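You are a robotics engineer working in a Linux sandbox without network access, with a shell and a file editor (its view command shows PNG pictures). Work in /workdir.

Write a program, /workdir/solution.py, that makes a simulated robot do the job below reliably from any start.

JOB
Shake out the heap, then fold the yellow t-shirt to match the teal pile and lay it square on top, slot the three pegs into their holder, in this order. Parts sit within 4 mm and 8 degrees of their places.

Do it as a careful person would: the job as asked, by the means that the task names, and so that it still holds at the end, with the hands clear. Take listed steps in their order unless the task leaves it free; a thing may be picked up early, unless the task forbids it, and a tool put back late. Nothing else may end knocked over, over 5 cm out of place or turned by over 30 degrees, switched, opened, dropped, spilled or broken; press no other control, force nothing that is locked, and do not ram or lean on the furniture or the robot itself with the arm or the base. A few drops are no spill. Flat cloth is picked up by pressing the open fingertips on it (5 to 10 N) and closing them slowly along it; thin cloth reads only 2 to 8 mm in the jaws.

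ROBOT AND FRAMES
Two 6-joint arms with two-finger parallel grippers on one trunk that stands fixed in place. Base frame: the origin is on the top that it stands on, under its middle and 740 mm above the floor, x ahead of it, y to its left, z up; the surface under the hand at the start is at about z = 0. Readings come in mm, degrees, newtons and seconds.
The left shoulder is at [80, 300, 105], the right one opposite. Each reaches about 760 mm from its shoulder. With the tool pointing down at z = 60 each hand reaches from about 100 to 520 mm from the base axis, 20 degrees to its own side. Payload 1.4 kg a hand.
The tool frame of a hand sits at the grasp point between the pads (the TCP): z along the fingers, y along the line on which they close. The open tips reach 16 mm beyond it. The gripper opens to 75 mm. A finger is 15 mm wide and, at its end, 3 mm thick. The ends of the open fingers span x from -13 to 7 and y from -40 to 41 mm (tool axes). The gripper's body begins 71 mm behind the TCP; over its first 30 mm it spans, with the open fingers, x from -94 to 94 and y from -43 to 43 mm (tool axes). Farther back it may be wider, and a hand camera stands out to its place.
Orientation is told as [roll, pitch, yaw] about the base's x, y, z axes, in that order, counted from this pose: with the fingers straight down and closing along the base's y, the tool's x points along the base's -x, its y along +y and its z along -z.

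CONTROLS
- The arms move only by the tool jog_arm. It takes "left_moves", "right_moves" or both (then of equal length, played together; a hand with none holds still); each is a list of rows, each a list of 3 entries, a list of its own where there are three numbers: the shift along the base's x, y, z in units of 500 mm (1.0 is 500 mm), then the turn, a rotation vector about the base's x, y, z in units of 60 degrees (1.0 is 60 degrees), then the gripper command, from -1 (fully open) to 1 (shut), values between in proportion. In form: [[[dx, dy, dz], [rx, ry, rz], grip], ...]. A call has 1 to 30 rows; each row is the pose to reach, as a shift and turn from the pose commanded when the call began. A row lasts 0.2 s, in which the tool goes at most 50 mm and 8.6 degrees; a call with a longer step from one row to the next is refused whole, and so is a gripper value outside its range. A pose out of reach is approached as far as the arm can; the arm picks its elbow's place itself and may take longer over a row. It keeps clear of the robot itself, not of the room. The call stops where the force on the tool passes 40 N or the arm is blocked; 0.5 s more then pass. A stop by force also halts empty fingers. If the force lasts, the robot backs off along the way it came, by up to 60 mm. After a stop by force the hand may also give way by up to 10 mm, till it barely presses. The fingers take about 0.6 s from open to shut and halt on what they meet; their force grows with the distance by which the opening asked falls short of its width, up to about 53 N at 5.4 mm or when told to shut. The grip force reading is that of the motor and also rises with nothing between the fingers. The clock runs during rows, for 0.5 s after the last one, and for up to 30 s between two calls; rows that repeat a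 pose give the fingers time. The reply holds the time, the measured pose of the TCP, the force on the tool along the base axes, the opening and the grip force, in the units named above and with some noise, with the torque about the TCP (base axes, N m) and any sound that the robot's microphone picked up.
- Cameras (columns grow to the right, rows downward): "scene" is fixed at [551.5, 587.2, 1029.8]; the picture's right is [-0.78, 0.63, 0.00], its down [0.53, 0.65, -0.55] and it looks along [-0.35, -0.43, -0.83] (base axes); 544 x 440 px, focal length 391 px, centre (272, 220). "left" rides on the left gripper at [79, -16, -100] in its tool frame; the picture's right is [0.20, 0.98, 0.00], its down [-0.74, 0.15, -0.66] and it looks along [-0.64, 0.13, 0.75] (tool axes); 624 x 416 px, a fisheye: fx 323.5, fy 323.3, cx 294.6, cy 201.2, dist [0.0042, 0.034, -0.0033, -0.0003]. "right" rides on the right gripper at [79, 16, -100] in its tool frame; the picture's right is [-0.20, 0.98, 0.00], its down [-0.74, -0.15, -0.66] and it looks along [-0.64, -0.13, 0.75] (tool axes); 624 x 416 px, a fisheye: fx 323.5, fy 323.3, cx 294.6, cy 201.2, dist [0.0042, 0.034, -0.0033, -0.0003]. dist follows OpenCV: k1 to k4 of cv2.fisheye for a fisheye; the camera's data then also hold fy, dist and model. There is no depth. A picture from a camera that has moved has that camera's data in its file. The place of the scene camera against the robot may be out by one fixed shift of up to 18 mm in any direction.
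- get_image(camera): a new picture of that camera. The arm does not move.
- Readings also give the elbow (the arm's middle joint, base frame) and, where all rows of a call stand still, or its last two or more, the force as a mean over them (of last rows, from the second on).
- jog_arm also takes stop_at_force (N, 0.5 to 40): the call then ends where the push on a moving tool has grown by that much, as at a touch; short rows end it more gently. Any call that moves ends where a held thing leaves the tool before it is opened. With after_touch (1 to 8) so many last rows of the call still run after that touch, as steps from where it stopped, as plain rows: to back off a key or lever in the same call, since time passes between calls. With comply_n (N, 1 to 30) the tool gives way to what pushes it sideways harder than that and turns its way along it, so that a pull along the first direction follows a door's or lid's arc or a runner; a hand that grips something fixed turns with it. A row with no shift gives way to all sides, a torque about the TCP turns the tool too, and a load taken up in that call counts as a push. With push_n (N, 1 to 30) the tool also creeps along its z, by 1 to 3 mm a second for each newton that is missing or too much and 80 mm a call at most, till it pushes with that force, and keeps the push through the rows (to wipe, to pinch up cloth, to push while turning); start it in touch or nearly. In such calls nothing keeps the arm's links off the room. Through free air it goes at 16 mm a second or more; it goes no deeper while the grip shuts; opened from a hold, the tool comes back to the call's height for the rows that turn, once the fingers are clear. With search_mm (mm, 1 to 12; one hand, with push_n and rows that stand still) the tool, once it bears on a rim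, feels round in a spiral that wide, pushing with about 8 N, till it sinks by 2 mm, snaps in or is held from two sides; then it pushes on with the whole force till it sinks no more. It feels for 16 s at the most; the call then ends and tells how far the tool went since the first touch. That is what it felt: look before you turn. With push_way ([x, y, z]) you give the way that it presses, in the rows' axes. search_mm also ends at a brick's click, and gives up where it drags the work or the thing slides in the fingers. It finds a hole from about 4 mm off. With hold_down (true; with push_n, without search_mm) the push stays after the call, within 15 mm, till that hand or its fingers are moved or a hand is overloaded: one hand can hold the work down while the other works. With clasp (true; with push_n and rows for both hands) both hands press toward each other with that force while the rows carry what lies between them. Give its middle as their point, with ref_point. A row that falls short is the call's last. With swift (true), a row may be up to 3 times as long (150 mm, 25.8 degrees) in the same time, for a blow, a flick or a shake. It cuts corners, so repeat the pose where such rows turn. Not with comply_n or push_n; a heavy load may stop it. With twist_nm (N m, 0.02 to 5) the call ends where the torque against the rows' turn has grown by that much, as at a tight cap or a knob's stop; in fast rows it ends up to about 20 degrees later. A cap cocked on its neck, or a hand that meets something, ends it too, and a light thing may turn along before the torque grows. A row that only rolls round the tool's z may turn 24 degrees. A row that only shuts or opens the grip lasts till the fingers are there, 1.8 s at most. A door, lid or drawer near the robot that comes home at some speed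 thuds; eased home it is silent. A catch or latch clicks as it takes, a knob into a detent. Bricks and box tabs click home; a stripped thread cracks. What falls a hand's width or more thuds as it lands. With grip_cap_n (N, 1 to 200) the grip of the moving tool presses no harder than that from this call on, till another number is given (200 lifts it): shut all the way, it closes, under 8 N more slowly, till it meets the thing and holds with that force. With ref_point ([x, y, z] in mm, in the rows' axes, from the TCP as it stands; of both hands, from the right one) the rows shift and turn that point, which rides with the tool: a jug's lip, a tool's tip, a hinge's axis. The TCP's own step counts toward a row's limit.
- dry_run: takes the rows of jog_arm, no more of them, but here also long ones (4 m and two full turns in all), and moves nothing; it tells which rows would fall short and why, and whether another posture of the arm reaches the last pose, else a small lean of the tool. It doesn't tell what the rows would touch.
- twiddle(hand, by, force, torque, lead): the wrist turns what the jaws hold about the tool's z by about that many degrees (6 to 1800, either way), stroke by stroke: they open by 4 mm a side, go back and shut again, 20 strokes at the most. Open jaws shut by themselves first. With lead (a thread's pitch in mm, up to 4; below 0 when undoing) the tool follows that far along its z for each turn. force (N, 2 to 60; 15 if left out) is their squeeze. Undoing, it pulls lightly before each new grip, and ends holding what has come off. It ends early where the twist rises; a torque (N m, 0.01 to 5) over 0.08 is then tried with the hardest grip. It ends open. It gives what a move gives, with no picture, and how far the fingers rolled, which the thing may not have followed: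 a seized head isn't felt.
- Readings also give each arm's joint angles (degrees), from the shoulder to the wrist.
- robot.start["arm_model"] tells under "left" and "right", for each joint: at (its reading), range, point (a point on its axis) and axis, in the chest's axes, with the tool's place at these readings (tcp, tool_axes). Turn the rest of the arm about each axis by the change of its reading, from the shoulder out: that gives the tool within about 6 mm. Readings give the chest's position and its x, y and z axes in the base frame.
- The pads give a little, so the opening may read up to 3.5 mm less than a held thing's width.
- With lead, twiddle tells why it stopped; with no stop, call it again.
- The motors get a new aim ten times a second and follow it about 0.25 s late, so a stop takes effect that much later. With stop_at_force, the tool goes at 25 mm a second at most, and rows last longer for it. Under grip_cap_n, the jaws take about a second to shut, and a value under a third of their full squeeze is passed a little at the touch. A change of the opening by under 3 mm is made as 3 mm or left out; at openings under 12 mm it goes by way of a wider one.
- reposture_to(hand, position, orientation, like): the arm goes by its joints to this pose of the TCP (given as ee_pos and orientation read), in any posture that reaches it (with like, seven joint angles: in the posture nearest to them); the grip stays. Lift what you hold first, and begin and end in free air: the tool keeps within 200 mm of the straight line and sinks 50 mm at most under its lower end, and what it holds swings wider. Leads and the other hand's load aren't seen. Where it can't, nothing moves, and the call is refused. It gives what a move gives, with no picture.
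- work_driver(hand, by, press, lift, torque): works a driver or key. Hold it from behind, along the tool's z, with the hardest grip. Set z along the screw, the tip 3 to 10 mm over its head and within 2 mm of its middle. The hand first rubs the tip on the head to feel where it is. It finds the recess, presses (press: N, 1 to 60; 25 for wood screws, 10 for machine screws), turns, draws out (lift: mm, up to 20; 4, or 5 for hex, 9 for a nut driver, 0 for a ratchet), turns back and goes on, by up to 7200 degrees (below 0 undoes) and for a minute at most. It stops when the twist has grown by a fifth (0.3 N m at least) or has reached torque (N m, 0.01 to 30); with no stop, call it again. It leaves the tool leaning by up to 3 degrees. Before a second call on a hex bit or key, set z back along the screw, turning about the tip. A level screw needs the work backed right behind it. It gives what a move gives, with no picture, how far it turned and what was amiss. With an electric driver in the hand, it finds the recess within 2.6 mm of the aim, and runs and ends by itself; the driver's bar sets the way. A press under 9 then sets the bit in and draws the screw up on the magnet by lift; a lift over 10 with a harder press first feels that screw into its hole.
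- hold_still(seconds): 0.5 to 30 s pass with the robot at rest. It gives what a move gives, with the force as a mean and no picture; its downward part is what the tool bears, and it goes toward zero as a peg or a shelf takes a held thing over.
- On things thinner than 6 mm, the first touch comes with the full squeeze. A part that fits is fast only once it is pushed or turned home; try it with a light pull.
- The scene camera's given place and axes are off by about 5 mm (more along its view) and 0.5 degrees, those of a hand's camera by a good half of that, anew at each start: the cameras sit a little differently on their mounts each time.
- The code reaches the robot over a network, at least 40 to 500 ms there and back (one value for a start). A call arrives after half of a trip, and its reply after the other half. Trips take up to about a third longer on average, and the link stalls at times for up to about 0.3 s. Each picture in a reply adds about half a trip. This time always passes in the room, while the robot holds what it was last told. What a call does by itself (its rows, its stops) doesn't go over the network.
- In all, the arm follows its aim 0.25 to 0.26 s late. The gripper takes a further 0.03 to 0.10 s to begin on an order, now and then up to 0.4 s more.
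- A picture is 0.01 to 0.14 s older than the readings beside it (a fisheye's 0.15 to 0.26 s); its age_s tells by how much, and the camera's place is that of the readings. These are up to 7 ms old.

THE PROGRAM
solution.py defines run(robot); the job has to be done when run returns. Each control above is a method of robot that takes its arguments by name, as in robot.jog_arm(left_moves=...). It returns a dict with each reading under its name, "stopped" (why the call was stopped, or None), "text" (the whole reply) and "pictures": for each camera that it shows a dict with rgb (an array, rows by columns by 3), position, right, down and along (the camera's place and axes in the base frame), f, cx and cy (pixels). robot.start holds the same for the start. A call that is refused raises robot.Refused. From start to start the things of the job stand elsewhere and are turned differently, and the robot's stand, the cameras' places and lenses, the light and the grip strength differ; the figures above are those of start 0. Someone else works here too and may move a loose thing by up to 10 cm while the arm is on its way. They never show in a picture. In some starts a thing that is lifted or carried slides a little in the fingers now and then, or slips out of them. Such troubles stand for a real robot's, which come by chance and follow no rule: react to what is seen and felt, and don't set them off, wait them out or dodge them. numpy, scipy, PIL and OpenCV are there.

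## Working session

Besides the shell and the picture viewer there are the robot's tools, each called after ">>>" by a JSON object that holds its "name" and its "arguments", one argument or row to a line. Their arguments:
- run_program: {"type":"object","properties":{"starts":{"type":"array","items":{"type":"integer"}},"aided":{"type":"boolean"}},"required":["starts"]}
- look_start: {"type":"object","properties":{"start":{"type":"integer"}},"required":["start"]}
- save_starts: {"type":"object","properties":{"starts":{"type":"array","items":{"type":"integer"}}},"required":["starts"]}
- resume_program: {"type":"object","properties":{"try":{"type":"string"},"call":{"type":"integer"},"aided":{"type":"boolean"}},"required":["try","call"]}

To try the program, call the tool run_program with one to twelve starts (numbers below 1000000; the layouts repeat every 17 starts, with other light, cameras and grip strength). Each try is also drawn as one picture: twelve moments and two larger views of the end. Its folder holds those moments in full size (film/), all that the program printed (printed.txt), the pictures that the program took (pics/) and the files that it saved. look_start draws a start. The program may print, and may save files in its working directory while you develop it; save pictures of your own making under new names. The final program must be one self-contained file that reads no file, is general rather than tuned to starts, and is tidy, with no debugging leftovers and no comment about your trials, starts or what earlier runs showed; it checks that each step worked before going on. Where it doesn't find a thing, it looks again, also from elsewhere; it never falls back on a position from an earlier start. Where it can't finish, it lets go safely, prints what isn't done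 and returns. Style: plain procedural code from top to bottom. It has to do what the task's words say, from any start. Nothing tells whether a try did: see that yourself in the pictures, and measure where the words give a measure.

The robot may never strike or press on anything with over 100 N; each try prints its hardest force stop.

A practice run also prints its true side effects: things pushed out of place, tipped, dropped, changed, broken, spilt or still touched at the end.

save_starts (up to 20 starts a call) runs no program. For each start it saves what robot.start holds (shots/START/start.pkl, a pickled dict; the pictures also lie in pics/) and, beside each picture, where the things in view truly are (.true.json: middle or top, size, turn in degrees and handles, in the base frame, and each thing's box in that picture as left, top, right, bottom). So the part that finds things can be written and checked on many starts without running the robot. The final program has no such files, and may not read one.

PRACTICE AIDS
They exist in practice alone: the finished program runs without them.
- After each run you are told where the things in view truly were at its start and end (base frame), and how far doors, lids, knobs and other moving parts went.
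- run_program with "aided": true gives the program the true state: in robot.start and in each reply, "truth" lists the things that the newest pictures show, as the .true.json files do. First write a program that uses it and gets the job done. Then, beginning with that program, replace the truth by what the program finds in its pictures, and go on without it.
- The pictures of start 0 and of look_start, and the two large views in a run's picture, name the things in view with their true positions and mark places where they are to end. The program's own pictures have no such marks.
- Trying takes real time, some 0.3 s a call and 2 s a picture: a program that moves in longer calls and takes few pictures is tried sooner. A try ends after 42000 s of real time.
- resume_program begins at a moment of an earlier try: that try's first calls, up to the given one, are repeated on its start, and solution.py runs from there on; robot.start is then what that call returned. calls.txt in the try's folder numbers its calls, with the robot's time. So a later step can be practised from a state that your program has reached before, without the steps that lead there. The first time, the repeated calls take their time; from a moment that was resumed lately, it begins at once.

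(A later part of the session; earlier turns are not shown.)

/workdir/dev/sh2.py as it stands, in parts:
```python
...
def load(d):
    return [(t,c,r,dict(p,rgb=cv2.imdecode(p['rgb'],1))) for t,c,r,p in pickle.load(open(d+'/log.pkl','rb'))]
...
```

View /tmp/a.png

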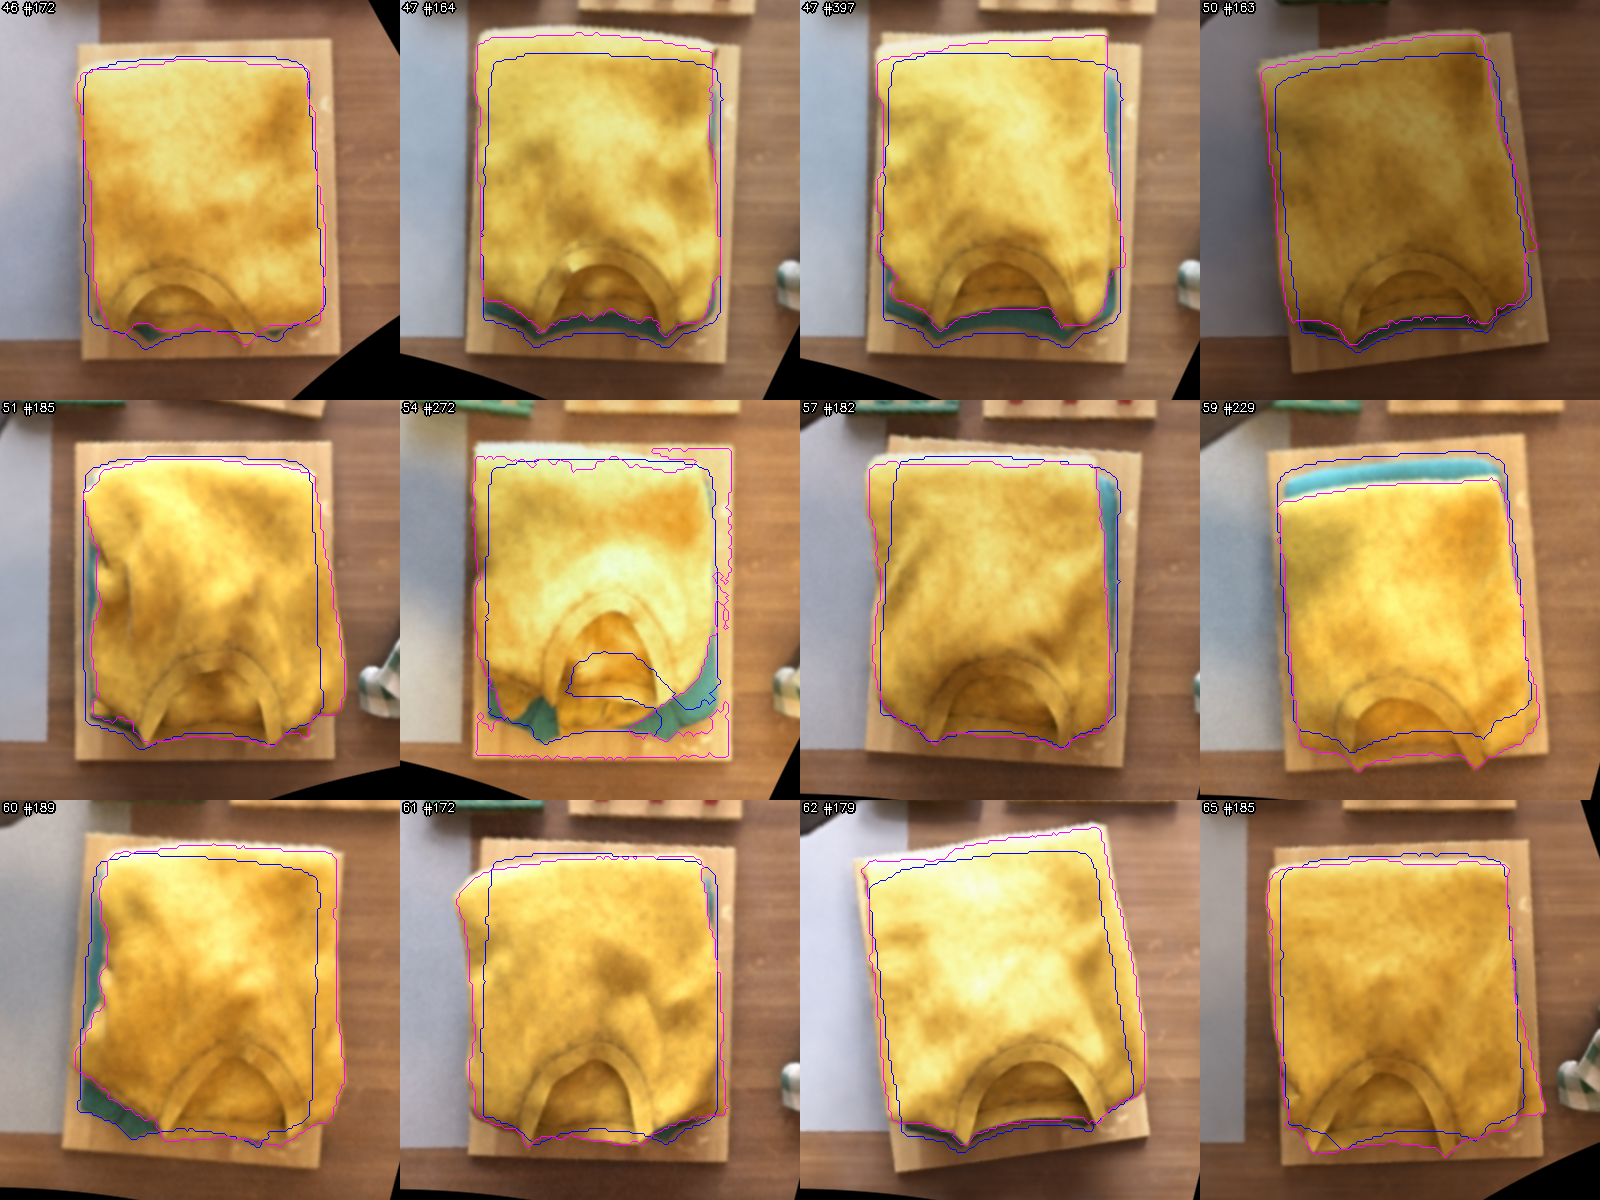

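View /tmp/b.png

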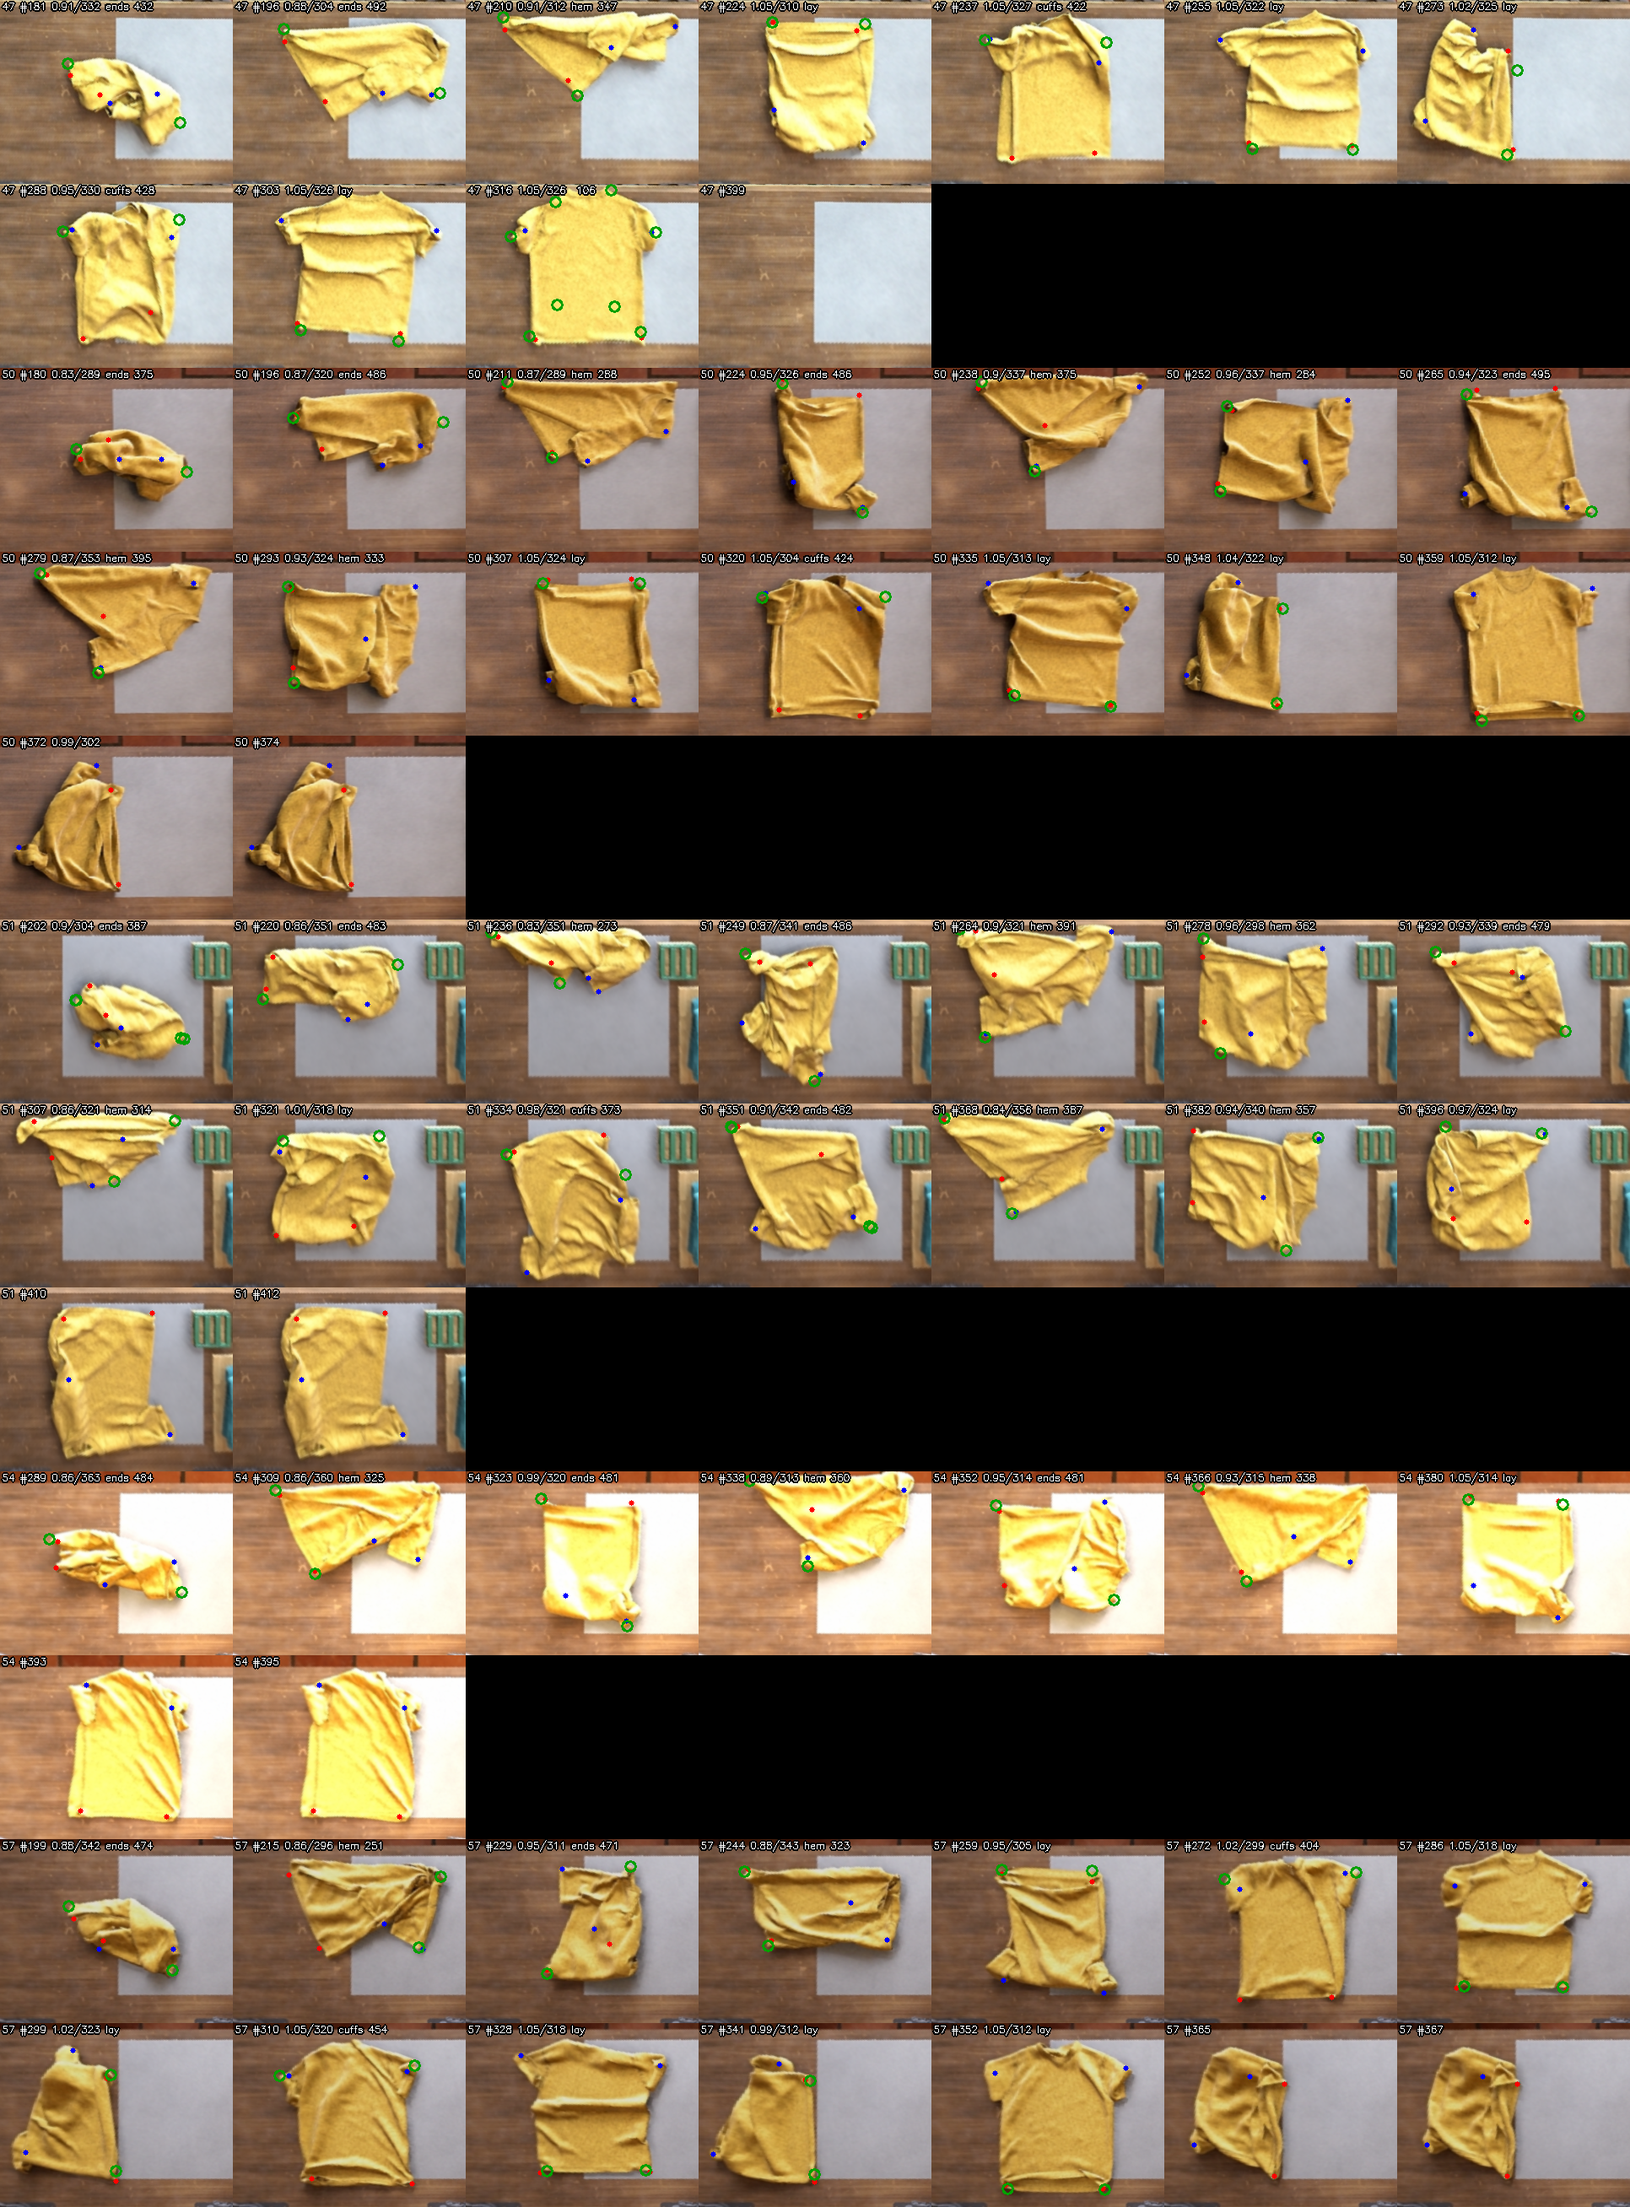

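```bash
cd /workdir; cat /tmp/neck.py; python - <<'E'
import sys; sys.path.insert(0,'/workdir/dev')
from sh2 import *
L=load('runs/035_start46')
for t,c,r,p in L:
    if 'stack_fault' in t:
        for k in r['truth']: print({a:b for a,b in k.items() if a!='box'})
E
python /tmp/neck.py runs/035_start{46,47,50,51,54,57,59,60,61,62,65}
```

```text
import re,glob,numpy as np,ast
rows=[]
for d in sorted(glob.glob('runs/03[1-4]_*')):
    try: L=open(d+'/log.txt').read().split('\n')
    except: continue
    T=None; seq=[]; cuffs=[]
    for l in L:
        m=re.match(r"  TRUTH #\d+ (\{.*\})",l)
        if m: T=ast.literal_eval(m[1])
        if l.startswith('  cuff'): seq.append(T); cuffs.append(l.split()[1:])
        if l.startswith('  half aside') and len(seq)==2: seq.append(T)
        if l.startswith('  stack {') and len(seq)==3: seq.append(T); break
    if len(seq)<3: continue
    oc=np.array(seq[0]['own_corners'])[:,:2]; hem=oc[:2].mean(0); n0=np.array(seq[0]['neck'][:2]); u=(n0-hem)/np.linalg.norm(n0-hem); v=np.array([-u[1],u[0]])
    hd=oc[1]-oc[0]; hd/=np.linalg.norm(hd); hd*=np.sign(hd@v)
    f=lambda p:np.round([(np.array(p[:2])-hem)@u,(np.array(p[:2])-hem)@v]).astype(int)
    c=np.array(seq[2]['corners']); cc=np.array([f(p) for p in c]); top=cc[np.argsort(-cc[:,0])[:2]]; bot=cc[np.argsort(cc[:,0])[:2]]
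    print(d[5:], 'hemskew %.1f'%np.degrees(np.arcsin(hd@u)), 'cuffs',[f(p).tolist() for p in sorted(oc[2:],key=lambda p:-p@v)], 'neck',*[f(s['neck']) for s in seq[:3]], 'top',sorted(top[:,1].tolist()),'bot',sorted(bot[:,1].tolist()))
    rows.append([f(seq[1]['neck'])[1],f(seq[2]['neck'])[1],top[:,1].mean(),bot[:,1].mean()])
print(np.mean(rows,0),np.std(rows,0))
{'name': 'yellow t-shirt', 'centre': [291.0, -322.0, 66.0], 'corners': [[374.0, -234.0, 72.0], [188.0, -247.0, 57.0], [188.0, -406.0, 68.0], [373.0, -401.0, 68.0]], 'top_z': 93.0, 'own_corners': [[209.0, -339.0, 73.0], [197.0, -300.0, 62.0], [315.0, -336.0, 63.0], [285.0, -304.0, 54.0]], 'lies_open': 0.24, 'neck': [183.0, -303.0, 58.0]}
{'name': 'peg holder', 'centre': [513.0, -240.0, 8.0], 'size': [100.0, 96.0, 16.0], 'yaw': 84.0, 'tilt': 0, 'foot_top_z': [0.0, 16.0]}
{'name': 'red peg', 'centre': [509.0, -446.0, 17.0], 'size': [13.0, 76.0, 17.0], 'yaw': 88.0, 'tilt': 0, 'foot_top_z': [8.0, 25.0]}
{'name': 'red peg', 'centre': [511.0, -399.0, 17.0], 'size': [13.0, 76.0, 17.0], 'yaw': 88.0, 'tilt': 0, 'foot_top_z': [8.0, 25.0]}
{'name': 'red peg', 'centre': [512.0, -352.0, 17.0], 'size': [13.0, 76.0, 17.0], 'yaw': 88.0, 'tilt': 0, 'foot_top_z': [8.0, 25.0]}
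{'name': 'folded teal t-shirt', 'centre': [280.0, -321.0, 39.0], 'size': [189.0, 229.0, 21.0], 'yaw': 92.0, 'tilt': 0, 'foot_top_z': [29.0, 50.0]}
{'name': 'folded teal t-shirt', 'centre': [282.0, -325.0, 18.0], 'size': [189.0, 229.0, 21.0], 'yaw': 89.0, 'tilt': 0, 'foot_top_z': [6.0, 30.0]}
{'name': 'laundry board', 'centre': [283.0, -324.0, 4.0], 'size': [220.0, 270.0, 8.0], 'yaw': 91.0, 'tilt': 0, 'foot_top_z': [0.0, 8.0]}
{'name': 'clothes peg board', 'centre': [511.0, -399.0, 4.0], 'size': [150.0, 100.0, 8.0], 'yaw': 88.0, 'tilt': 0, 'foot_top_z': [0.0, 8.0]}
031_start1 hemskew -0.8 cuffs [[320, 225], [301, -159]] neck [420   0] [415   4] [410   1] top [-74, 77] bot [-91, 52]
031_start13 hemskew 0.8 cuffs [[324, 220], [293, -177]] neck [418   0] [414   3] [412   2] top [-93, 76] bot [-95, 75]
031_start15 hemskew 0.5 cuffs [[323, 235], [296, -173]] neck [424   0] [419   4] [417   3] top [-91, 54] bot [-85, 83]
031_start16 hemskew 2.0 cuffs [[321, 231], [284, -172]] neck [418   0] [415   2] [411   6] top [-48, 82] bot [-92, 84]
031_start18 hemskew 2.2 cuffs [[303, 208], [288, -183]] neck [416   0] [414   0] [412   8] top [-61, 74] bot [-84, 70]
031_start21 hemskew -0.2 cuffs [[304, 192], [321, -171]] neck [418   0] [415   2] [414  -2] top [-72, 85] bot [-88, 85]
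031_start25 hemskew -0.2 cuffs [[320, 223], [309, -219]] neck [421   0] [421   3] [418  14] top [-64, 91] bot [-79, 70]
031_start30 hemskew 1.2 cuffs [[317, 165], [314, -199]] neck [419   0] [419   0] [413  -1] top [-86, 66] bot [-92, 65]
031_start32 hemskew 1.7 cuffs [[300, 203], [289, -158]] neck [417   0] [415   1] [413  -3] top [-85, 75] bot [-70, 74]
031_start33 hemskew 0.6 cuffs [[315, 225], [312, -222]] neck [419   0] [416   1] [410  -3] top [-57, 73] bot [-86, 79]
031_start4 hemskew -0.4 cuffs [[306, 196], [287, -181]] neck [423   0] [419   3] [418  11] top [-78, 76] bot [-91, 83]
031_start8 hemskew 0.6 cuffs [[365, 180], [294, -195]] neck [420   0] [417   2] [416  10] top [-67, 79] bot [-83, 85]
032_start0 hemskew -2.2 cuffs [[341, 154], [334, -222]] neck [404   0] [402   0] [402   7] top [-62, 91] bot [-85, 79]
032_start1 hemskew -0.0 cuffs [[316, 226], [299, -192]] neck [418   0] [415   4] [412   3] top [-67, 80] bot [-86, 61]
032_start11 hemskew 2.1 cuffs [[324, 227], [310, -223]] neck [410   0] [408  -3] [406  -5] top [-77, 90] bot [-83, 70]
032_start12 hemskew 1.3 cuffs [[291, 170], [296, -176]] neck [421   0] [416   3] [414   9] top [-87, 63] bot [-84, 86]
032_start13 hemskew -1.4 cuffs [[293, 193], [298, -192]] neck [414   0] [413   2] [409   0] top [-77, 77] bot [-91, 70]
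032_start14 hemskew -0.2 cuffs [[342, 189], [336, -195]] neck [404   0] [404   0] [402  -2] top [-73, 82] bot [-75, 91]
032_start2 hemskew 1.7 cuffs [[357, 121], [317, -229]] neck [423   0] [422   0] [420  -1] top [-55, 86] bot [-85, 93]
032_start3 hemskew 0.3 cuffs [[358, 151], [329, -241]] neck [421   0] [420   0] [417  -1] top [-54, 80] bot [-91, 71]
032_start4 hemskew 1.3 cuffs [[293, 210], [325, -243]] neck [413   0] [409   3] [409  -1] top [-76, 79] bot [-83, 87]
032_start5 hemskew -0.9 cuffs [[351, 154], [311, -178]] neck [418   0] [417   1] [414  -1] top [-89, 54] bot [-91, 65]
032_start9 hemskew 1.9 cuffs [[344, 128], [335, -211]] neck [403   0] [401   2] [400   2] top [-83, 75] bot [-78, 87]
033_start0 hemskew -3.4 cuffs [[328, 131], [339, -233]] neck [415   0] [404   8] [406  11] top [-66, 80] bot [-96, 62]
033_start1 hemskew -0.1 cuffs [[310, 218], [314, -167]] neck [421   0] [418   2] [417  12] top [-58, 65] bot [-83, 73]
033_start10 hemskew -4.8 cuffs [[338, 144], [318, -232]] neck [401   0] [400   1] [400  -1] top [-72, 91] bot [-96, 67]
033_start11 hemskew -0.8 cuffs [[342, 179], [318, -230]] neck [417   0] [416   0] [415  -1] top [-54, 73] bot [-92, 72]
033_start15 hemskew 1.2 cuffs [[299, 177], [315, -232]] neck [419   0] [418   0] [414  -3] top [-78, 71] bot [-84, 79]
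033_start2 hemskew 2.0 cuffs [[315, 205], [338, -167]] neck [414   0] [413   0] [412   4] top [-69, 77] bot [-99, 66]
033_start3 hemskew 3.1 cuffs [[359, 124], [333, -198]] neck [409   0] [407   0] [410   9] top [-93, 60] bot [-74, 81]
033_start4 hemskew 0.9 cuffs [[321, 226], [295, -152]] neck [421   0] [419   2] [419   2] top [-78, 75] bot [-74, 95]
033_start6 hemskew 17.8 cuffs [[322, 136], [259, -170]] neck [386   0] [385   0] [385   2] top [-74, 57] bot [-62, 86]
033_start7 hemskew 0.4 cuffs [[357, 149], [341, -153]] neck [416   0] [417  -7] [418  -2] top [-86, 71] bot [-82, 76]
033_start8 hemskew 0.3 cuffs [[336, 244], [308, -202]] neck [419   0] [404  12] [402  12] top [-76, 63] bot [-79, 74]
033_start9 hemskew 3.4 cuffs [[331, 229], [330, -202]] neck [410   0] [407   1] [406   1] top [-69, 75] bot [-73, 81]
034_start14 hemskew -0.4 cuffs [[327, 232], [346, -191]] neck [414   0] [403  13] [403  12] top [-66, 62] bot [-78, 75]
034_start18 hemskew -1.0 cuffs [[331, 244], [302, -178]] neck [413   0] [411   5] [410   5] top [-56, 73] bot [-92, 70]
034_start2 hemskew 1.4 cuffs [[350, 157], [331, -218]] neck [414   0] [412   1] [411  -2] top [-51, 77] bot [-93, 70]
034_start25 hemskew 0.4 cuffs [[363, 182], [320, -230]] neck [420   0] [411  13] [411  26] top [-66, 76] bot [-89, 76]
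034_start29 hemskew 1.0 cuffs [[317, 216], [325, -218]] neck [415   0] [406  12] [408  19] top [-64, 73] bot [-90, 63]
034_start32 hemskew 3.3 cuffs [[310, 196], [297, -213]] neck [415   0] [414   0] [410  -3] top [-56, 44] bot [-86, 73]
034_start5 hemskew -2.0 cuffs [[322, 234], [295, -172]] neck [419   0] [415   3] [413   2] top [-71, 79] bot [-95, 72]
[ 2.45238095  3.83333333  1.52380952 -4.86904762] [3.95331314 6.66517841 8.94490569 7.45706722]
```

```bash
cd /workdir; cat src/z_dbg.py; for s in 46 65 51 59; do echo == $s; awk '/^REDO/{exit} {print}' runs/035_start$s/log.txt | awk '/  half/{f=1} f' | grep -vE "^TRUTH|fly|room" | cut -c1-220 | head -48; done
```

```text
import time, pickle, inspect
V = {}
def log(*a):
    with open('log.txt', 'a') as f: print(*a, file=f)
def where():
    names = [f.function for f in inspect.stack(0)[2:]]
    names = names[:names.index('run')] if 'run' in names else names
    names = [n for n in names if n not in ('g', 'play', 'follow', 'look', 'job', '<dictcomp>', '<listcomp>')]
    return '.'.join(names[::-1][:3]) or 'job'
def note(rows):
    r = state['readings']; state['n'] += 1
    extra = [l for l in r['text'].split('\n') if not l.startswith(('time_s', 'left_', 'right_', 'chest', 'stop')) and 'allow a turn' not in l]
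    log('#%d' % state['n'], where(), 't', r['time_s'], 'wall %.0f' % (time.time() - state['t0']), r['stopped'] or '', extra or '')
    for h in rows:
        log('   ', h, pose(h)[0].round(1), 'err', (pose(h)[0] - rows[h][-1][0]).round(), r[h + '_orientation'], 'F', r[h + '_wrist_force'], 'w', r[h + '_grip_width'])
def keep(c, r, p):
    state['n'] += 1; tag = where()
    state['log'].append((tag, c, dict({k: v for k, v in state['readings'].items() if k not in ('pictures', 'text')}, n=state['n'], truth=r.get('truth'), errors=dict(state['errors']), raw={k: v for k, v in r['pictures'][c].items() if k != 'rgb'}), p))
    cv2.imwrite('v%03d_%s_%s.jpg' % (state['n'], tag, c), np.asarray(p['rgb'])[:, :, ::-1], [1, 90])
    if 'truth' in r and V.get('pegs'):
        log('  TRUTH #%d' % state['n'], *[(t['name'][:5], t['centre'], t['yaw'], t['tilt']) for t in r['truth'] if 'red' in t['name'] or 'holder' in t['name'] or 'laundry' in t['name'] and c == 'scene'])
    if 'truth' in r and c == 'scene':
        state['truth'] = r['truth']
        for t in r['truth']:
            if 'yellow' in t['name']: log('  TRUTH #%d' % state['n'], {k: np.round(v, 2).tolist() for k, v in t.items() if k not in ('name', 'box')})
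            elif 'teal' in t['name'] and t['centre'][2] > 30: log('  TRUTH pile', t['centre'], t['yaw'])
def dump():
    L = [(t, c, r, dict(p, rgb=cv2.imencode('.png', np.asarray(p['rgb']))[1])) for t, c, r, p in state['log']]
    pickle.dump(L, open('log.pkl', 'wb'))
def begin(robot):
    state.update(robot=robot, readings=robot.start, opening={h: 75 for h in HANDS}, grip={}, t0=time.time(), n=0, log=[], truth=robot.start.get('truth'))
    state.update(shaken=False, calibrated=False, errors={name: usual for name, (usual, _) in ERRORS.items()}); state['mount'] = {h: camera_mount(h) for h in HANDS}
def truth(name): return [t for t in state['truth'] if name in t['name']]
def which(robot):
    k = robot.start['pictures']['scene']['position']
    return min(IDS, key=lambda i: np.linalg.norm(np.subtract(IDS[i], k)))
def trace(st, wishes, cost):
    if not V.get('trace'): return
    q = {h: joints(h, *st[h]) for h in st}
    log('    plan', where(), '%.2f' % cost, *['%s p%s q%s x%s z%s s%.0f ex%.0f' % (h[0], st[h][0].round().astype(int), q[h].round().astype(int), st[h][1][:, 0].round(1), st[h][1][:, 2].round(1), strain(h, q[h][None], balls(OTHER[h], q[OTHER[h]]) if len(q) > 1 else None, 0)[0], np.degrees(np.arccos(np.clip(st[h][1][:, 0] @ wishes[h][1][:, 0], -1, 1))) if wishes else 0) for h in st])
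def show(P): return '%s %s' % (P[0].round(1), Rot.from_matrix(P[1]).as_euler('xyz', degrees=True).round(1))
== 46
  half aside -15.0 span 108.0 length 444.0 line 200.0
  fold left start [522. 170.   1.] goal [143.  78.  24.]
  fold right start [545.  65.   3.] goal [163. -28.  24.]
#142 fold_and_stack.fold_in_half.fold t 218.2 wall 1952  
    left [140.5  77.6  19.6] err [-3. -0. -4.] [6.8, -2.2, -131.3] F [-0.4, 0.6, 1.4] w 2.7
    right [154.6 -31.4  14.6] err [-9. -3. -9.] [-2.5, -40.9, 149.7] F [-0.1, -1.9, 2.7] w 3.2
#143 fold_and_stack.fold_in_half.fold t 220.8 wall 2015  
    left [112.7 100.8  79.9] err [-1. -2. -0.] [5.9, -3.2, -130.8] F [1.1, 1.0, -2.1] w 18.6
    right [138.  -63.9  73. ] err [-2.  1. -2.] [-1.0, -42.0, 149.9] F [1.4, 0.0, -0.5] w 19.2
#144 fold_and_stack.fold_in_half.see_shirt t 224.2 wall 2022  
    left [144.9 532.  149.6] err [-1. -3. -0.] [-0.1, -14.8, 70.5] F [0.4, 2.3, 1.1] w 18.6
    right [ 146.8 -539.   148.6] err [ 1. -4. -1.] [0.5, -11.4, -70.0] F [-0.6, 2.4, -1.6] w 19.2
  TRUTH #145 {'centre': [235.0, 34.0, 16.0], 'corners': [[307.0, 135.0, 21.0], [119.0, 88.0, 16.0], [136.0, -54.0, 14.0], [334.0, -29.0, 16.0]], 'top_z': 42.0, 'own_corners': [[155.0, 14.0, 22.0], [143.0, 41.0, 13.0], [2
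  TRUTH pile [280.0, -321.0, 39.0] 92.0
#146 fold_and_stack.fold_in_half.see_folded t 227.9 wall 2032  
    right [253.4 116.5 297.7] err [-4.  5. -5.] [-34.9, 23.0, 160.9] F [0.4, 3.8, 2.8] w 13.2
#147 fold_and_stack.fold_in_half.see_folded t 228.8 wall 2034  
    right [253.3 116.5 297.8] err [-0. -0.  0.] [-34.9, 23.0, 160.9] F [0.5, 1.6, 2.6] w 13.2
  FOLD [219.  32.] 7.9 214.0 188.0 larger [-6.  6.] out [3. 5. 9. 1.] fill 0.88 collar 1.11 17.0
#149 fold_and_stack.stack.see_pile t 232.7 wall 2044  
    left [145.6 539.4 150.1] err [0. 4. 0.] [-0.4, -14.7, 71.2] F [-0.4, -2.4, -1.2] w 18.6
    right [ 147.4 -539.2  156.7] err [ 2. -4.  7.] [-0.6, -11.7, -69.3] F [1.0, -2.2, 1.4] w 13.2
  TRUTH #150 {'centre': [235.0, 34.0, 16.0], 'corners': [[307.0, 135.0, 21.0], [119.0, 88.0, 16.0], [136.0, -54.0, 14.0], [334.0, -29.0, 16.0]], 'top_z': 42.0, 'own_corners': [[155.0, 14.0, 22.0], [143.0, 41.0, 13.0], [2
  TRUTH pile [280.0, -321.0, 39.0] 92.0
#151 fold_and_stack.stack.see_pile t 235.7 wall 2051  
    right [ 364.1 -286.8  318.6] err [ 5.  3. -2.] [-33.7, 32.0, 95.6] F [-0.2, 0.2, -0.2] w 13.2
#152 fold_and_stack.stack.see_pile t 236.5 wall 2053  
    right [ 364.  -286.9  318.5] err [-0. -0. -0.] [-33.6, 32.0, 95.6] F [0.3, -0.1, -1.5] w 13.2
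  pile hand [ 277.7  -322.13] [1.   0.06] 218.41 179.28
  peeking left -3.0
  peeking right 1.0
#154 fold_and_stack.stack.take_packet t 239.1 wall 2059  
    left [247.5 120.3  64. ] err [ 3. -1.  2.] [-16.9, -0.4, 8.8] F [-0.9, 1.1, -0.3] w 49.6
  refine left [244. 124.] guess [0. 0.] shift [5. 5.] agreed 0.97
    snap -1
#156 fold_and_stack.stack.take_packet t 240.6 wall 2076  
    left [247.6 120.2   7.7] err [-2. -0. -1.] [-16.9, -0.3, 8.8] F [1.0, -0.4, 1.4] w 49.6
#157 fold_and_stack.stack.take_packet t 243.3 wall 2153  
    left [247.8  93.    5.5] err [-3. -3.  4.] [-18.4, 1.3, 8.1] F [-0.1, 1.9, 10.6] w 7.4
#158 fold_and_stack.stack.take_packet t 245.8 wall 2222  
    right [265.9 -54.2  64.4] err [-2. -3.  3.] [15.2, 0.2, 8.5] F [-1.8, -1.6, 0.1] w 50.3
  refine right [268. -54.] guess [0. 0.] shift [ 2. 12.] agreed 0.97
    snap -2
#160 fold_and_stack.stack.take_packet t 247.3 wall 2267  
    right [269.  -33.9   9. ] err [-0. -0.  1.] [15.7, 0.1, 7.7] F [0.6, 0.4, 2.8] w 50.3
#161 fold_and_stack.stack.take_packet t 249.9 wall 2355  
    right [261.6  -8.2   3.5] err [-4.  2.  1.] [17.0, 1.2, 7.6] F [2.9, -2.4, 12.1] w 6.4
#162 fold_and_stack.stack.take_packet t 251.4 wall 2409  
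== 65
  half aside 2.0 span 86.0 length 457.0 line 209.0
  fold left start [543. 107.   3.] goal [108.  48.  24.]
  fold right start [530.  22.   5.] goal [144. -30.  24.]
#155 fold_and_stack.fold_in_half.fold t 287.0 wall 2805  
    left [103.3  45.7  18.2] err [-4. -2. -6.] [5.5, -23.9, -139.1] F [0.2, 0.5, 1.3] w 2.4
    right [131.8 -34.   18.3] err [-12.  -4.  -6.] [41.8, -18.7, 95.6] F [-0.4, -1.2, 5.4] w 3.5
#156 fold_and_stack.fold_in_half.fold t 289.6 wall 2883  
    left [78.1 71.3 76.1] err [-0. -1. -2.] [3.5, -25.7, -140.3] F [0.7, 0.7, -2.2] w 18.4
    right [118.6 -67.4  78.8] err [ 3. -1. -5.] [41.0, -17.5, 95.2] F [3.0, 1.2, -0.7] w 19.5
#157 fold_and_stack.fold_in_half.see_shirt t 293.4 wall 2897  
    left [144.5 539.2 151.2] err [-1.  4.  1.] [0.2, -18.3, 69.3] F [-0.9, 0.4, -1.1] w 18.4
    right [ 145.3 -534.6  148.7] err [-0.  0. -1.] [-1.0, -14.4, -73.0] F [0.1, -2.4, -0.3] w 19.5
  TRUTH #158 {'centre': [210.0, 2.0, 16.0], 'corners': [[294.0, 96.0, 11.0], [97.0, 84.0, 3.0], [109.0, -92.0, 2.0], [297.0, -85.0, 18.0]], 'top_z': 42.0, 'own_corners': [[126.0, 0.0, 7.0], [117.0, 36.0, 8.0], [195.0, -1
  TRUTH pile [279.0, -366.0, 39.0] 93.0
#159 fold_and_stack.fold_in_half.see_folded t 297.6 wall 2910  
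    right [241.3  60.7 300.8] err [ 1. -0.  1.] [-38.0, 21.5, 147.2] F [-0.4, 1.8, 1.9] w 12.6
#160 fold_and_stack.fold_in_half.see_folded t 298.7 wall 2912  
    right [241.3  60.6 299.9] err [ 0. -0. -1.] [-37.7, 21.7, 147.5] F [-0.4, 2.4, 1.7] w 12.6
  FOLD [186.  -7.] 1.5 223.0 186.0 larger [5. 8.] out [3. 3. 8. 2.] fill 0.9 collar 1.32 6.0
#162 fold_and_stack.stack.see_pile t 303.1 wall 2926  
    left [144.7 533.9 150.9] err [-1. -1.  1.] [-0.1, -17.9, 69.7] F [1.6, 1.4, 1.1] w 18.4
    right [ 141.9 -535.3  150.4] err [-4. -0.  0.] [-1.6, -14.7, -73.1] F [0.5, -1.3, 1.6] w 12.6
  TRUTH #163 {'centre': [210.0, 2.0, 16.0], 'corners': [[294.0, 96.0, 11.0], [97.0, 84.0, 3.0], [109.0, -92.0, 2.0], [297.0, -85.0, 18.0]], 'top_z': 42.0, 'own_corners': [[126.0, 0.0, 7.0], [117.0, 36.0, 8.0], [195.0, -1
  TRUTH pile [279.0, -366.0, 39.0] 93.0
#164 fold_and_stack.stack.see_pile t 306.7 wall 2936  
    right [ 361.6 -353.   320.8] err [2. 1. 1.] [-39.2, 30.1, 80.3] F [0.0, 0.1, 0.1] w 12.6
#165 fold_and_stack.stack.see_pile t 307.7 wall 2938  
    right [ 361.4 -353.2  320.7] err [-0. -0. -0.] [-39.2, 30.3, 80.2] F [1.4, 0.7, 1.4] w 12.6
  pile hand [ 262.78 -364.82] [1.   0.06] 218.2 180.27
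  peeking left 1.0
  peeking right 0.0
#167 fold_and_stack.stack.take_packet t 310.9 wall 2948  
    left [225.   82.6  60.1] err [-3.  1. -1.] [-19.1, -3.8, 1.9] F [0.1, -0.2, 1.2] w 49.4
  refine left [228.  84.] guess [0. 0.] shift [ 5. 12.] agreed 0.97
    snap -2
#169 fold_and_stack.stack.take_packet t 313.0 wall 2966  
    left [235.9  88.5   9.6] err [ 3. -0.  1.] [-18.9, -4.6, 0.5] F [-0.1, -0.1, 1.5] w 49.4
#170 fold_and_stack.stack.take_packet t 315.9 wall 3050  
    left [232.4  62.3   5.4] err [-4. -2.  2.] [-20.4, -3.1, 0.0] F [-0.3, 4.5, 9.3] w 6.6
#171 fold_and_stack.stack.take_packet t 318.8 wall 3129  
    right [226.6 -93.   62.9] err [-1. -1.  1.] [15.3, -2.1, -1.5] F [2.4, 0.7, 0.8] w 49.6
  refine right [228. -95.] guess [0. 0.] shift [5. 8.] agreed 0.97
    snap -1
#173 fold_and_stack.stack.take_packet t 320.8 wall 3182  
    right [234.  -77.3  10.1] err [1. 1. 2.] [15.9, -2.4, -1.9] F [0.1, -0.3, 2.4] w 49.6
#174 fold_and_stack.stack.take_packet t 323.6 wall 3273  
    right [229.9 -51.4   6.4] err [-4.  2.  3.] [17.2, -1.5, -2.0] F [-0.8, -4.2, 10.6] w 6.2
#175 fold_and_stack.stack.take_packet t 325.3 wall 3337  
== 51
  half aside -8.0 span 113.0 length 436.0 line 200.0
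  fold left start [490. 163.  -4.] goal [113.  67.  24.]
  fold right start [523.  56.   7.] goal [131. -44.  24.]
#150 fold_and_stack.fold_in_half.fold t 247.9 wall 2422  
    left [113.   65.2  19.8] err [-0. -2. -4.] [3.8, -8.5, -145.4] F [0.2, 1.1, 1.2] w 3.5
    right [121.1 -49.3  16.2] err [-10.  -5.  -8.] [43.8, -32.2, 112.2] F [-2.0, -2.1, 4.7] w 3.1
#151 fold_and_stack.fold_in_half.fold t 250.1 wall 2493  
    left [87.  88.2 78.8] err [ 1. -1. -1.] [0.0, -14.7, -139.8] F [0.3, -0.5, -1.5] w 19.2
    right [108.6 -82.2  78.1] err [ 1.  1. -3.] [37.1, -33.4, 110.9] F [2.6, 2.3, 0.4] w 19.2
#152 fold_and_stack.fold_in_half.see_shirt t 253.7 wall 2503  
    left [144.8 535.2 150.4] err [-1.  0.  0.] [1.7, -13.5, 68.2] F [0.2, -0.6, 0.1] w 19.2
    right [ 146.9 -534.6  148.9] err [ 1.  0. -1.] [0.6, -13.1, -69.2] F [-1.1, 1.9, -0.9] w 19.2
  TRUTH #153 {'centre': [202.0, 18.0, 18.0], 'corners': [[276.0, 121.0, 30.0], [97.0, 90.0, 3.0], [114.0, -83.0, 18.0], [299.0, -57.0, 4.0]], 'top_z': 51.0, 'own_corners': [[116.0, 3.0, 7.0], [109.0, 23.0, 8.0], [165.0, 
  TRUTH pile [282.0, -361.0, 39.0] 92.0
#154 fold_and_stack.fold_in_half.see_folded t 257.5 wall 2511  
    right [249.8  72.7 300.9] err [-1. -3.  0.] [-35.1, 22.8, 152.6] F [-0.2, 4.3, 3.6] w 13.3
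#155 fold_and_stack.fold_in_half.see_folded t 258.4 wall 2512  
    right [249.8  72.6 300.8] err [-0. -0. -0.] [-35.1, 22.8, 152.6] F [-0.2, 2.7, 1.7] w 13.3
  FOLD [193.  17.] 11.0 221.0 190.0 larger [ 3. 11.] out [ 5.  3. 10.  1.] fill 0.88 collar 0.88 9.0
#157 fold_and_stack.stack.see_pile t 262.5 wall 2522  
    left [144.9 535.1 150.5] err [-1.  0.  0.] [1.6, -13.5, 68.4] F [-0.2, 0.5, 0.5] w 19.2
    right [ 144.2 -533.3  150.9] err [-1.  2.  1.] [0.1, -13.7, -69.0] F [0.5, 0.2, -0.2] w 13.3
  TRUTH #158 {'centre': [202.0, 18.0, 18.0], 'corners': [[276.0, 121.0, 30.0], [97.0, 90.0, 3.0], [114.0, -83.0, 18.0], [299.0, -57.0, 4.0]], 'top_z': 51.0, 'own_corners': [[116.0, 3.0, 7.0], [109.0, 23.0, 8.0], [165.0, 
  TRUTH pile [282.0, -361.0, 39.0] 92.0
#159 fold_and_stack.stack.see_pile t 265.7 wall 2530  
    right [ 371.4 -349.2  320.4] err [ 1.  1. -1.] [-35.5, 31.4, 86.4] F [-1.9, -1.2, -3.0] w 13.3
#160 fold_and_stack.stack.see_pile t 266.6 wall 2532  
    right [ 371.5 -349.2  320.5] err [0. 0. 0.] [-35.5, 31.4, 86.4] F [-1.8, -0.2, -1.2] w 13.3
  pile hand [ 277.29 -363.54] [1.   0.04] 220.84 179.2
  peeking left -2.0
  peeking right -1.0
#162 fold_and_stack.stack.take_packet t 269.3 wall 2542  
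    left [221.4 113.   63. ] err [-2.  1. -0.] [-14.2, 8.7, 6.0] F [1.9, -1.6, 1.6] w 49.3
  refine left [217. 114.] guess [0. 0.] shift [ 5. -8.] agreed 0.96
    snap -2
#164 fold_and_stack.stack.take_packet t 270.9 wall 2565  
    left [224.4  98.3  11.7] err [ 0. -1.  2.] [-15.6, 5.6, 6.0] F [0.4, 0.8, 1.2] w 49.3
#165 fold_and_stack.stack.take_packet t 273.5 wall 2662  
    left [223.7  71.5   3.9] err [-5. -3. -1.] [-17.0, 7.3, 5.8] F [-1.6, 5.2, 9.8] w 6.3
#166 fold_and_stack.stack.take_packet t 276.2 wall 2759  
    right [238.3 -65.3  61.1] err [-1. -1. -0.] [16.4, -1.1, 12.3] F [1.2, 0.4, 0.6] w 50.0
  refine right [239. -67.] guess [0. 0.] shift [0. 0.] agreed 0.98
    snap -2
#168 fold_and_stack.stack.take_packet t 277.7 wall 2813  
    right [239.3 -59.1   9.2] err [1. 0. 1.] [16.6, -1.2, 11.8] F [-0.5, -0.2, 2.0] w 50.0
#169 fold_and_stack.stack.take_packet t 280.9 wall 2949  
    right [231.3 -33.1   6.6] err [-3.  3.  4.] [17.9, -0.2, 11.8] F [3.3, -2.2, 11.0] w 3.8
MISS ['right']
== 59
  half aside 8.0 span 95.0 length 441.0 line 204.0
  fold left start [521. 106.   5.] goal [106.  43.  24.]
  fold right start [517.  11.   2.] goal [141. -46.  24.]
#185 fold_and_stack.fold_in_half.fold t 336.7 wall 3673 stopped in row 22 (left hand): the arm was blocked (arm near the other arm); the commanded pose is now the measured one ['the left forearm leant on something, up to
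    left [114.4  47.2  41.7] err [ 9.  5. 18.] [7.0, -25.4, -136.8] F [1.1, 0.3, -1.2] w 2.7
    right [142.  -50.5  34.9] err [ 1. -4. 11.] [-0.3, -29.6, 142.2] F [-1.8, -0.9, -1.6] w 2.7
#186 fold_and_stack.fold_in_half.fold t 338.1 wall 3708  ['left hand out of reach, approached as far as the arm can: row 3 (row 3: the arm would meet the other arm; short by 3.0 mm and 3.0 degrees)', 'the right forearm l
    left [114.2  43.1  47.2] err [ 9.  1. 23.] [6.3, -29.3, -136.0] F [-2.2, 2.9, -0.9] w 2.7
    right [148.7 -45.8  41.7] err [ 8.  0. 18.] [-4.0, -27.5, 146.9] F [3.5, -1.2, 0.1] w 2.7
#187 fold_and_stack.fold_in_half.fold t 338.9 wall 3731 stopped in row 1 (left hand): the arm was blocked (forearm on the other arm); the commanded pose is now the measured one ['left hand out of reach, approached as far
    left [114.   43.5  47.2] err [ 9.  1. 23.] [6.2, -29.2, -135.9] F [0.6, 0.8, -0.6] w 2.7
    right [148.8 -46.2  41.7] err [ 8. -0. 18.] [-3.9, -27.5, 146.8] F [1.3, 0.5, -0.3] w 2.7
#188 fold_and_stack.fold_in_half.fold t 341.5 wall 3789  
    left [ 90.3  69.6 107. ] err [ 2.  0. -1.] [6.6, -29.0, -136.1] F [0.4, -0.1, -1.8] w 18.7
    right [132.9 -77.1 102.5] err [-0.  2.  0.] [-4.0, -27.8, 147.2] F [-0.4, -0.2, -1.6] w 18.7
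#189 fold_and_stack.fold_in_half.see_shirt t 345.4 wall 3799  
    left [142.7 535.9 150.1] err [-3.  1.  0.] [0.2, -16.7, 70.9] F [-0.7, -1.5, -2.5] w 18.7
    right [  -1.4 -674.8  150.4] err [ 5. -1.  0.] [0.1, -12.5, -100.9] F [0.8, 3.6, -2.4] w 18.7
  TRUTH #190 {'centre': [215.0, 19.0, 17.0], 'corners': [[302.0, 110.0, 5.0], [116.0, 78.0, 43.0], [112.0, -67.0, 2.0], [311.0, -53.0, 34.0]], 'top_z': 46.0, 'own_corners': [[117.0, 16.0, 6.0], [170.0, 39.0, 6.0], [175.0
  TRUTH pile [284.0, -476.0, 39.0] 95.0
#191 fold_and_stack.fold_in_half.see_folded t 349.5 wall 3812  
    right [236.7  73.4 296.7] err [-15.  -1.  -4.] [-35.2, 23.0, 150.5] F [-1.1, -4.2, -3.4] w 12.9
#192 fold_and_stack.fold_in_half.see_folded t 350.4 wall 3814  
    right [236.8  73.1 296.8] err [ 0. -0.  0.] [-35.2, 23.0, 150.5] F [1.0, -2.8, -2.7] w 12.9
  FOLD [210.   5.] 6.3 216.0 176.0 larger [-7. -7.] out [3. 2. 5. 1.] fill 0.93 collar 1.11 9.0
#194 fold_and_stack.stack.see_pile t 355.3 wall 3830  
    left [146.4 533.9 149.2] err [ 1. -1. -1.] [0.2, -15.8, 70.9] F [-0.7, -0.5, 0.0] w 18.7
    right [-177.7 -594.7  149. ] err [ 7. -4. -1.] [-0.3, -12.4, -130.2] F [-1.0, -1.5, 0.0] w 12.9
  TRUTH #195 {'centre': [215.0, 19.0, 17.0], 'corners': [[302.0, 110.0, 5.0], [116.0, 78.0, 43.0], [112.0, -67.0, 2.0], [311.0, -53.0, 34.0]], 'top_z': 46.0, 'own_corners': [[117.0, 16.0, 6.0], [170.0, 39.0, 6.0], [175.0
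#196 fold_and_stack.stack.see_pile t 358.8 wall 3837  
    right [ 365.6 -504.5  325. ] err [3. 8. 4.] [-35.0, 31.6, 54.6] F [-0.9, 0.2, -2.6] w 12.9
#197 fold_and_stack.stack.see_pile t 359.7 wall 3838  
    right [ 365.6 -504.5  325. ] err [0. 0. 0.] [-35.0, 31.6, 54.6] F [-1.4, 0.2, -1.4] w 12.9
  pile hand [ 274.27 -474.87] [0.99 0.1 ] 221.25 180.8
  peeking left -0.0
  peeking right -1.0
#199 fold_and_stack.stack.take_packet t 362.5 wall 3845  
    left [242.9  93.9  61.7] err [-0.  3.  0.] [-16.6, -2.5, 8.2] F [1.3, -1.4, 0.3] w 49.6
  refine left [243.  94.] guess [0. 0.] shift [-8.  5.] agreed 0.97
    snap -3
#201 fold_and_stack.stack.take_packet t 364.2 wall 3858  
    left [235.6  90.3   9.5] err [-0. -2.  1.] [-17.2, -2.8, 6.8] F [0.5, -0.3, 2.1] w 49.6
#202 fold_and_stack.stack.take_packet t 367.4 wall 3949  
    left [234.2  63.7   6.2] err [-4. -3.  3.] [-18.7, -1.2, 6.4] F [-0.8, 3.5, 9.2] w 5.1
#203 fold_and_stack.stack.take_packet t 369.9 wall 4027  
    right [258.5 -78.4  65.4] err [ 3. -6.  4.] [15.4, -0.5, 6.2] F [0.4, 0.3, 1.4] w 49.6
  refine right [256. -75.] guess [0. 0.] shift [-2. 10.] agreed 0.96
    snap -2
```

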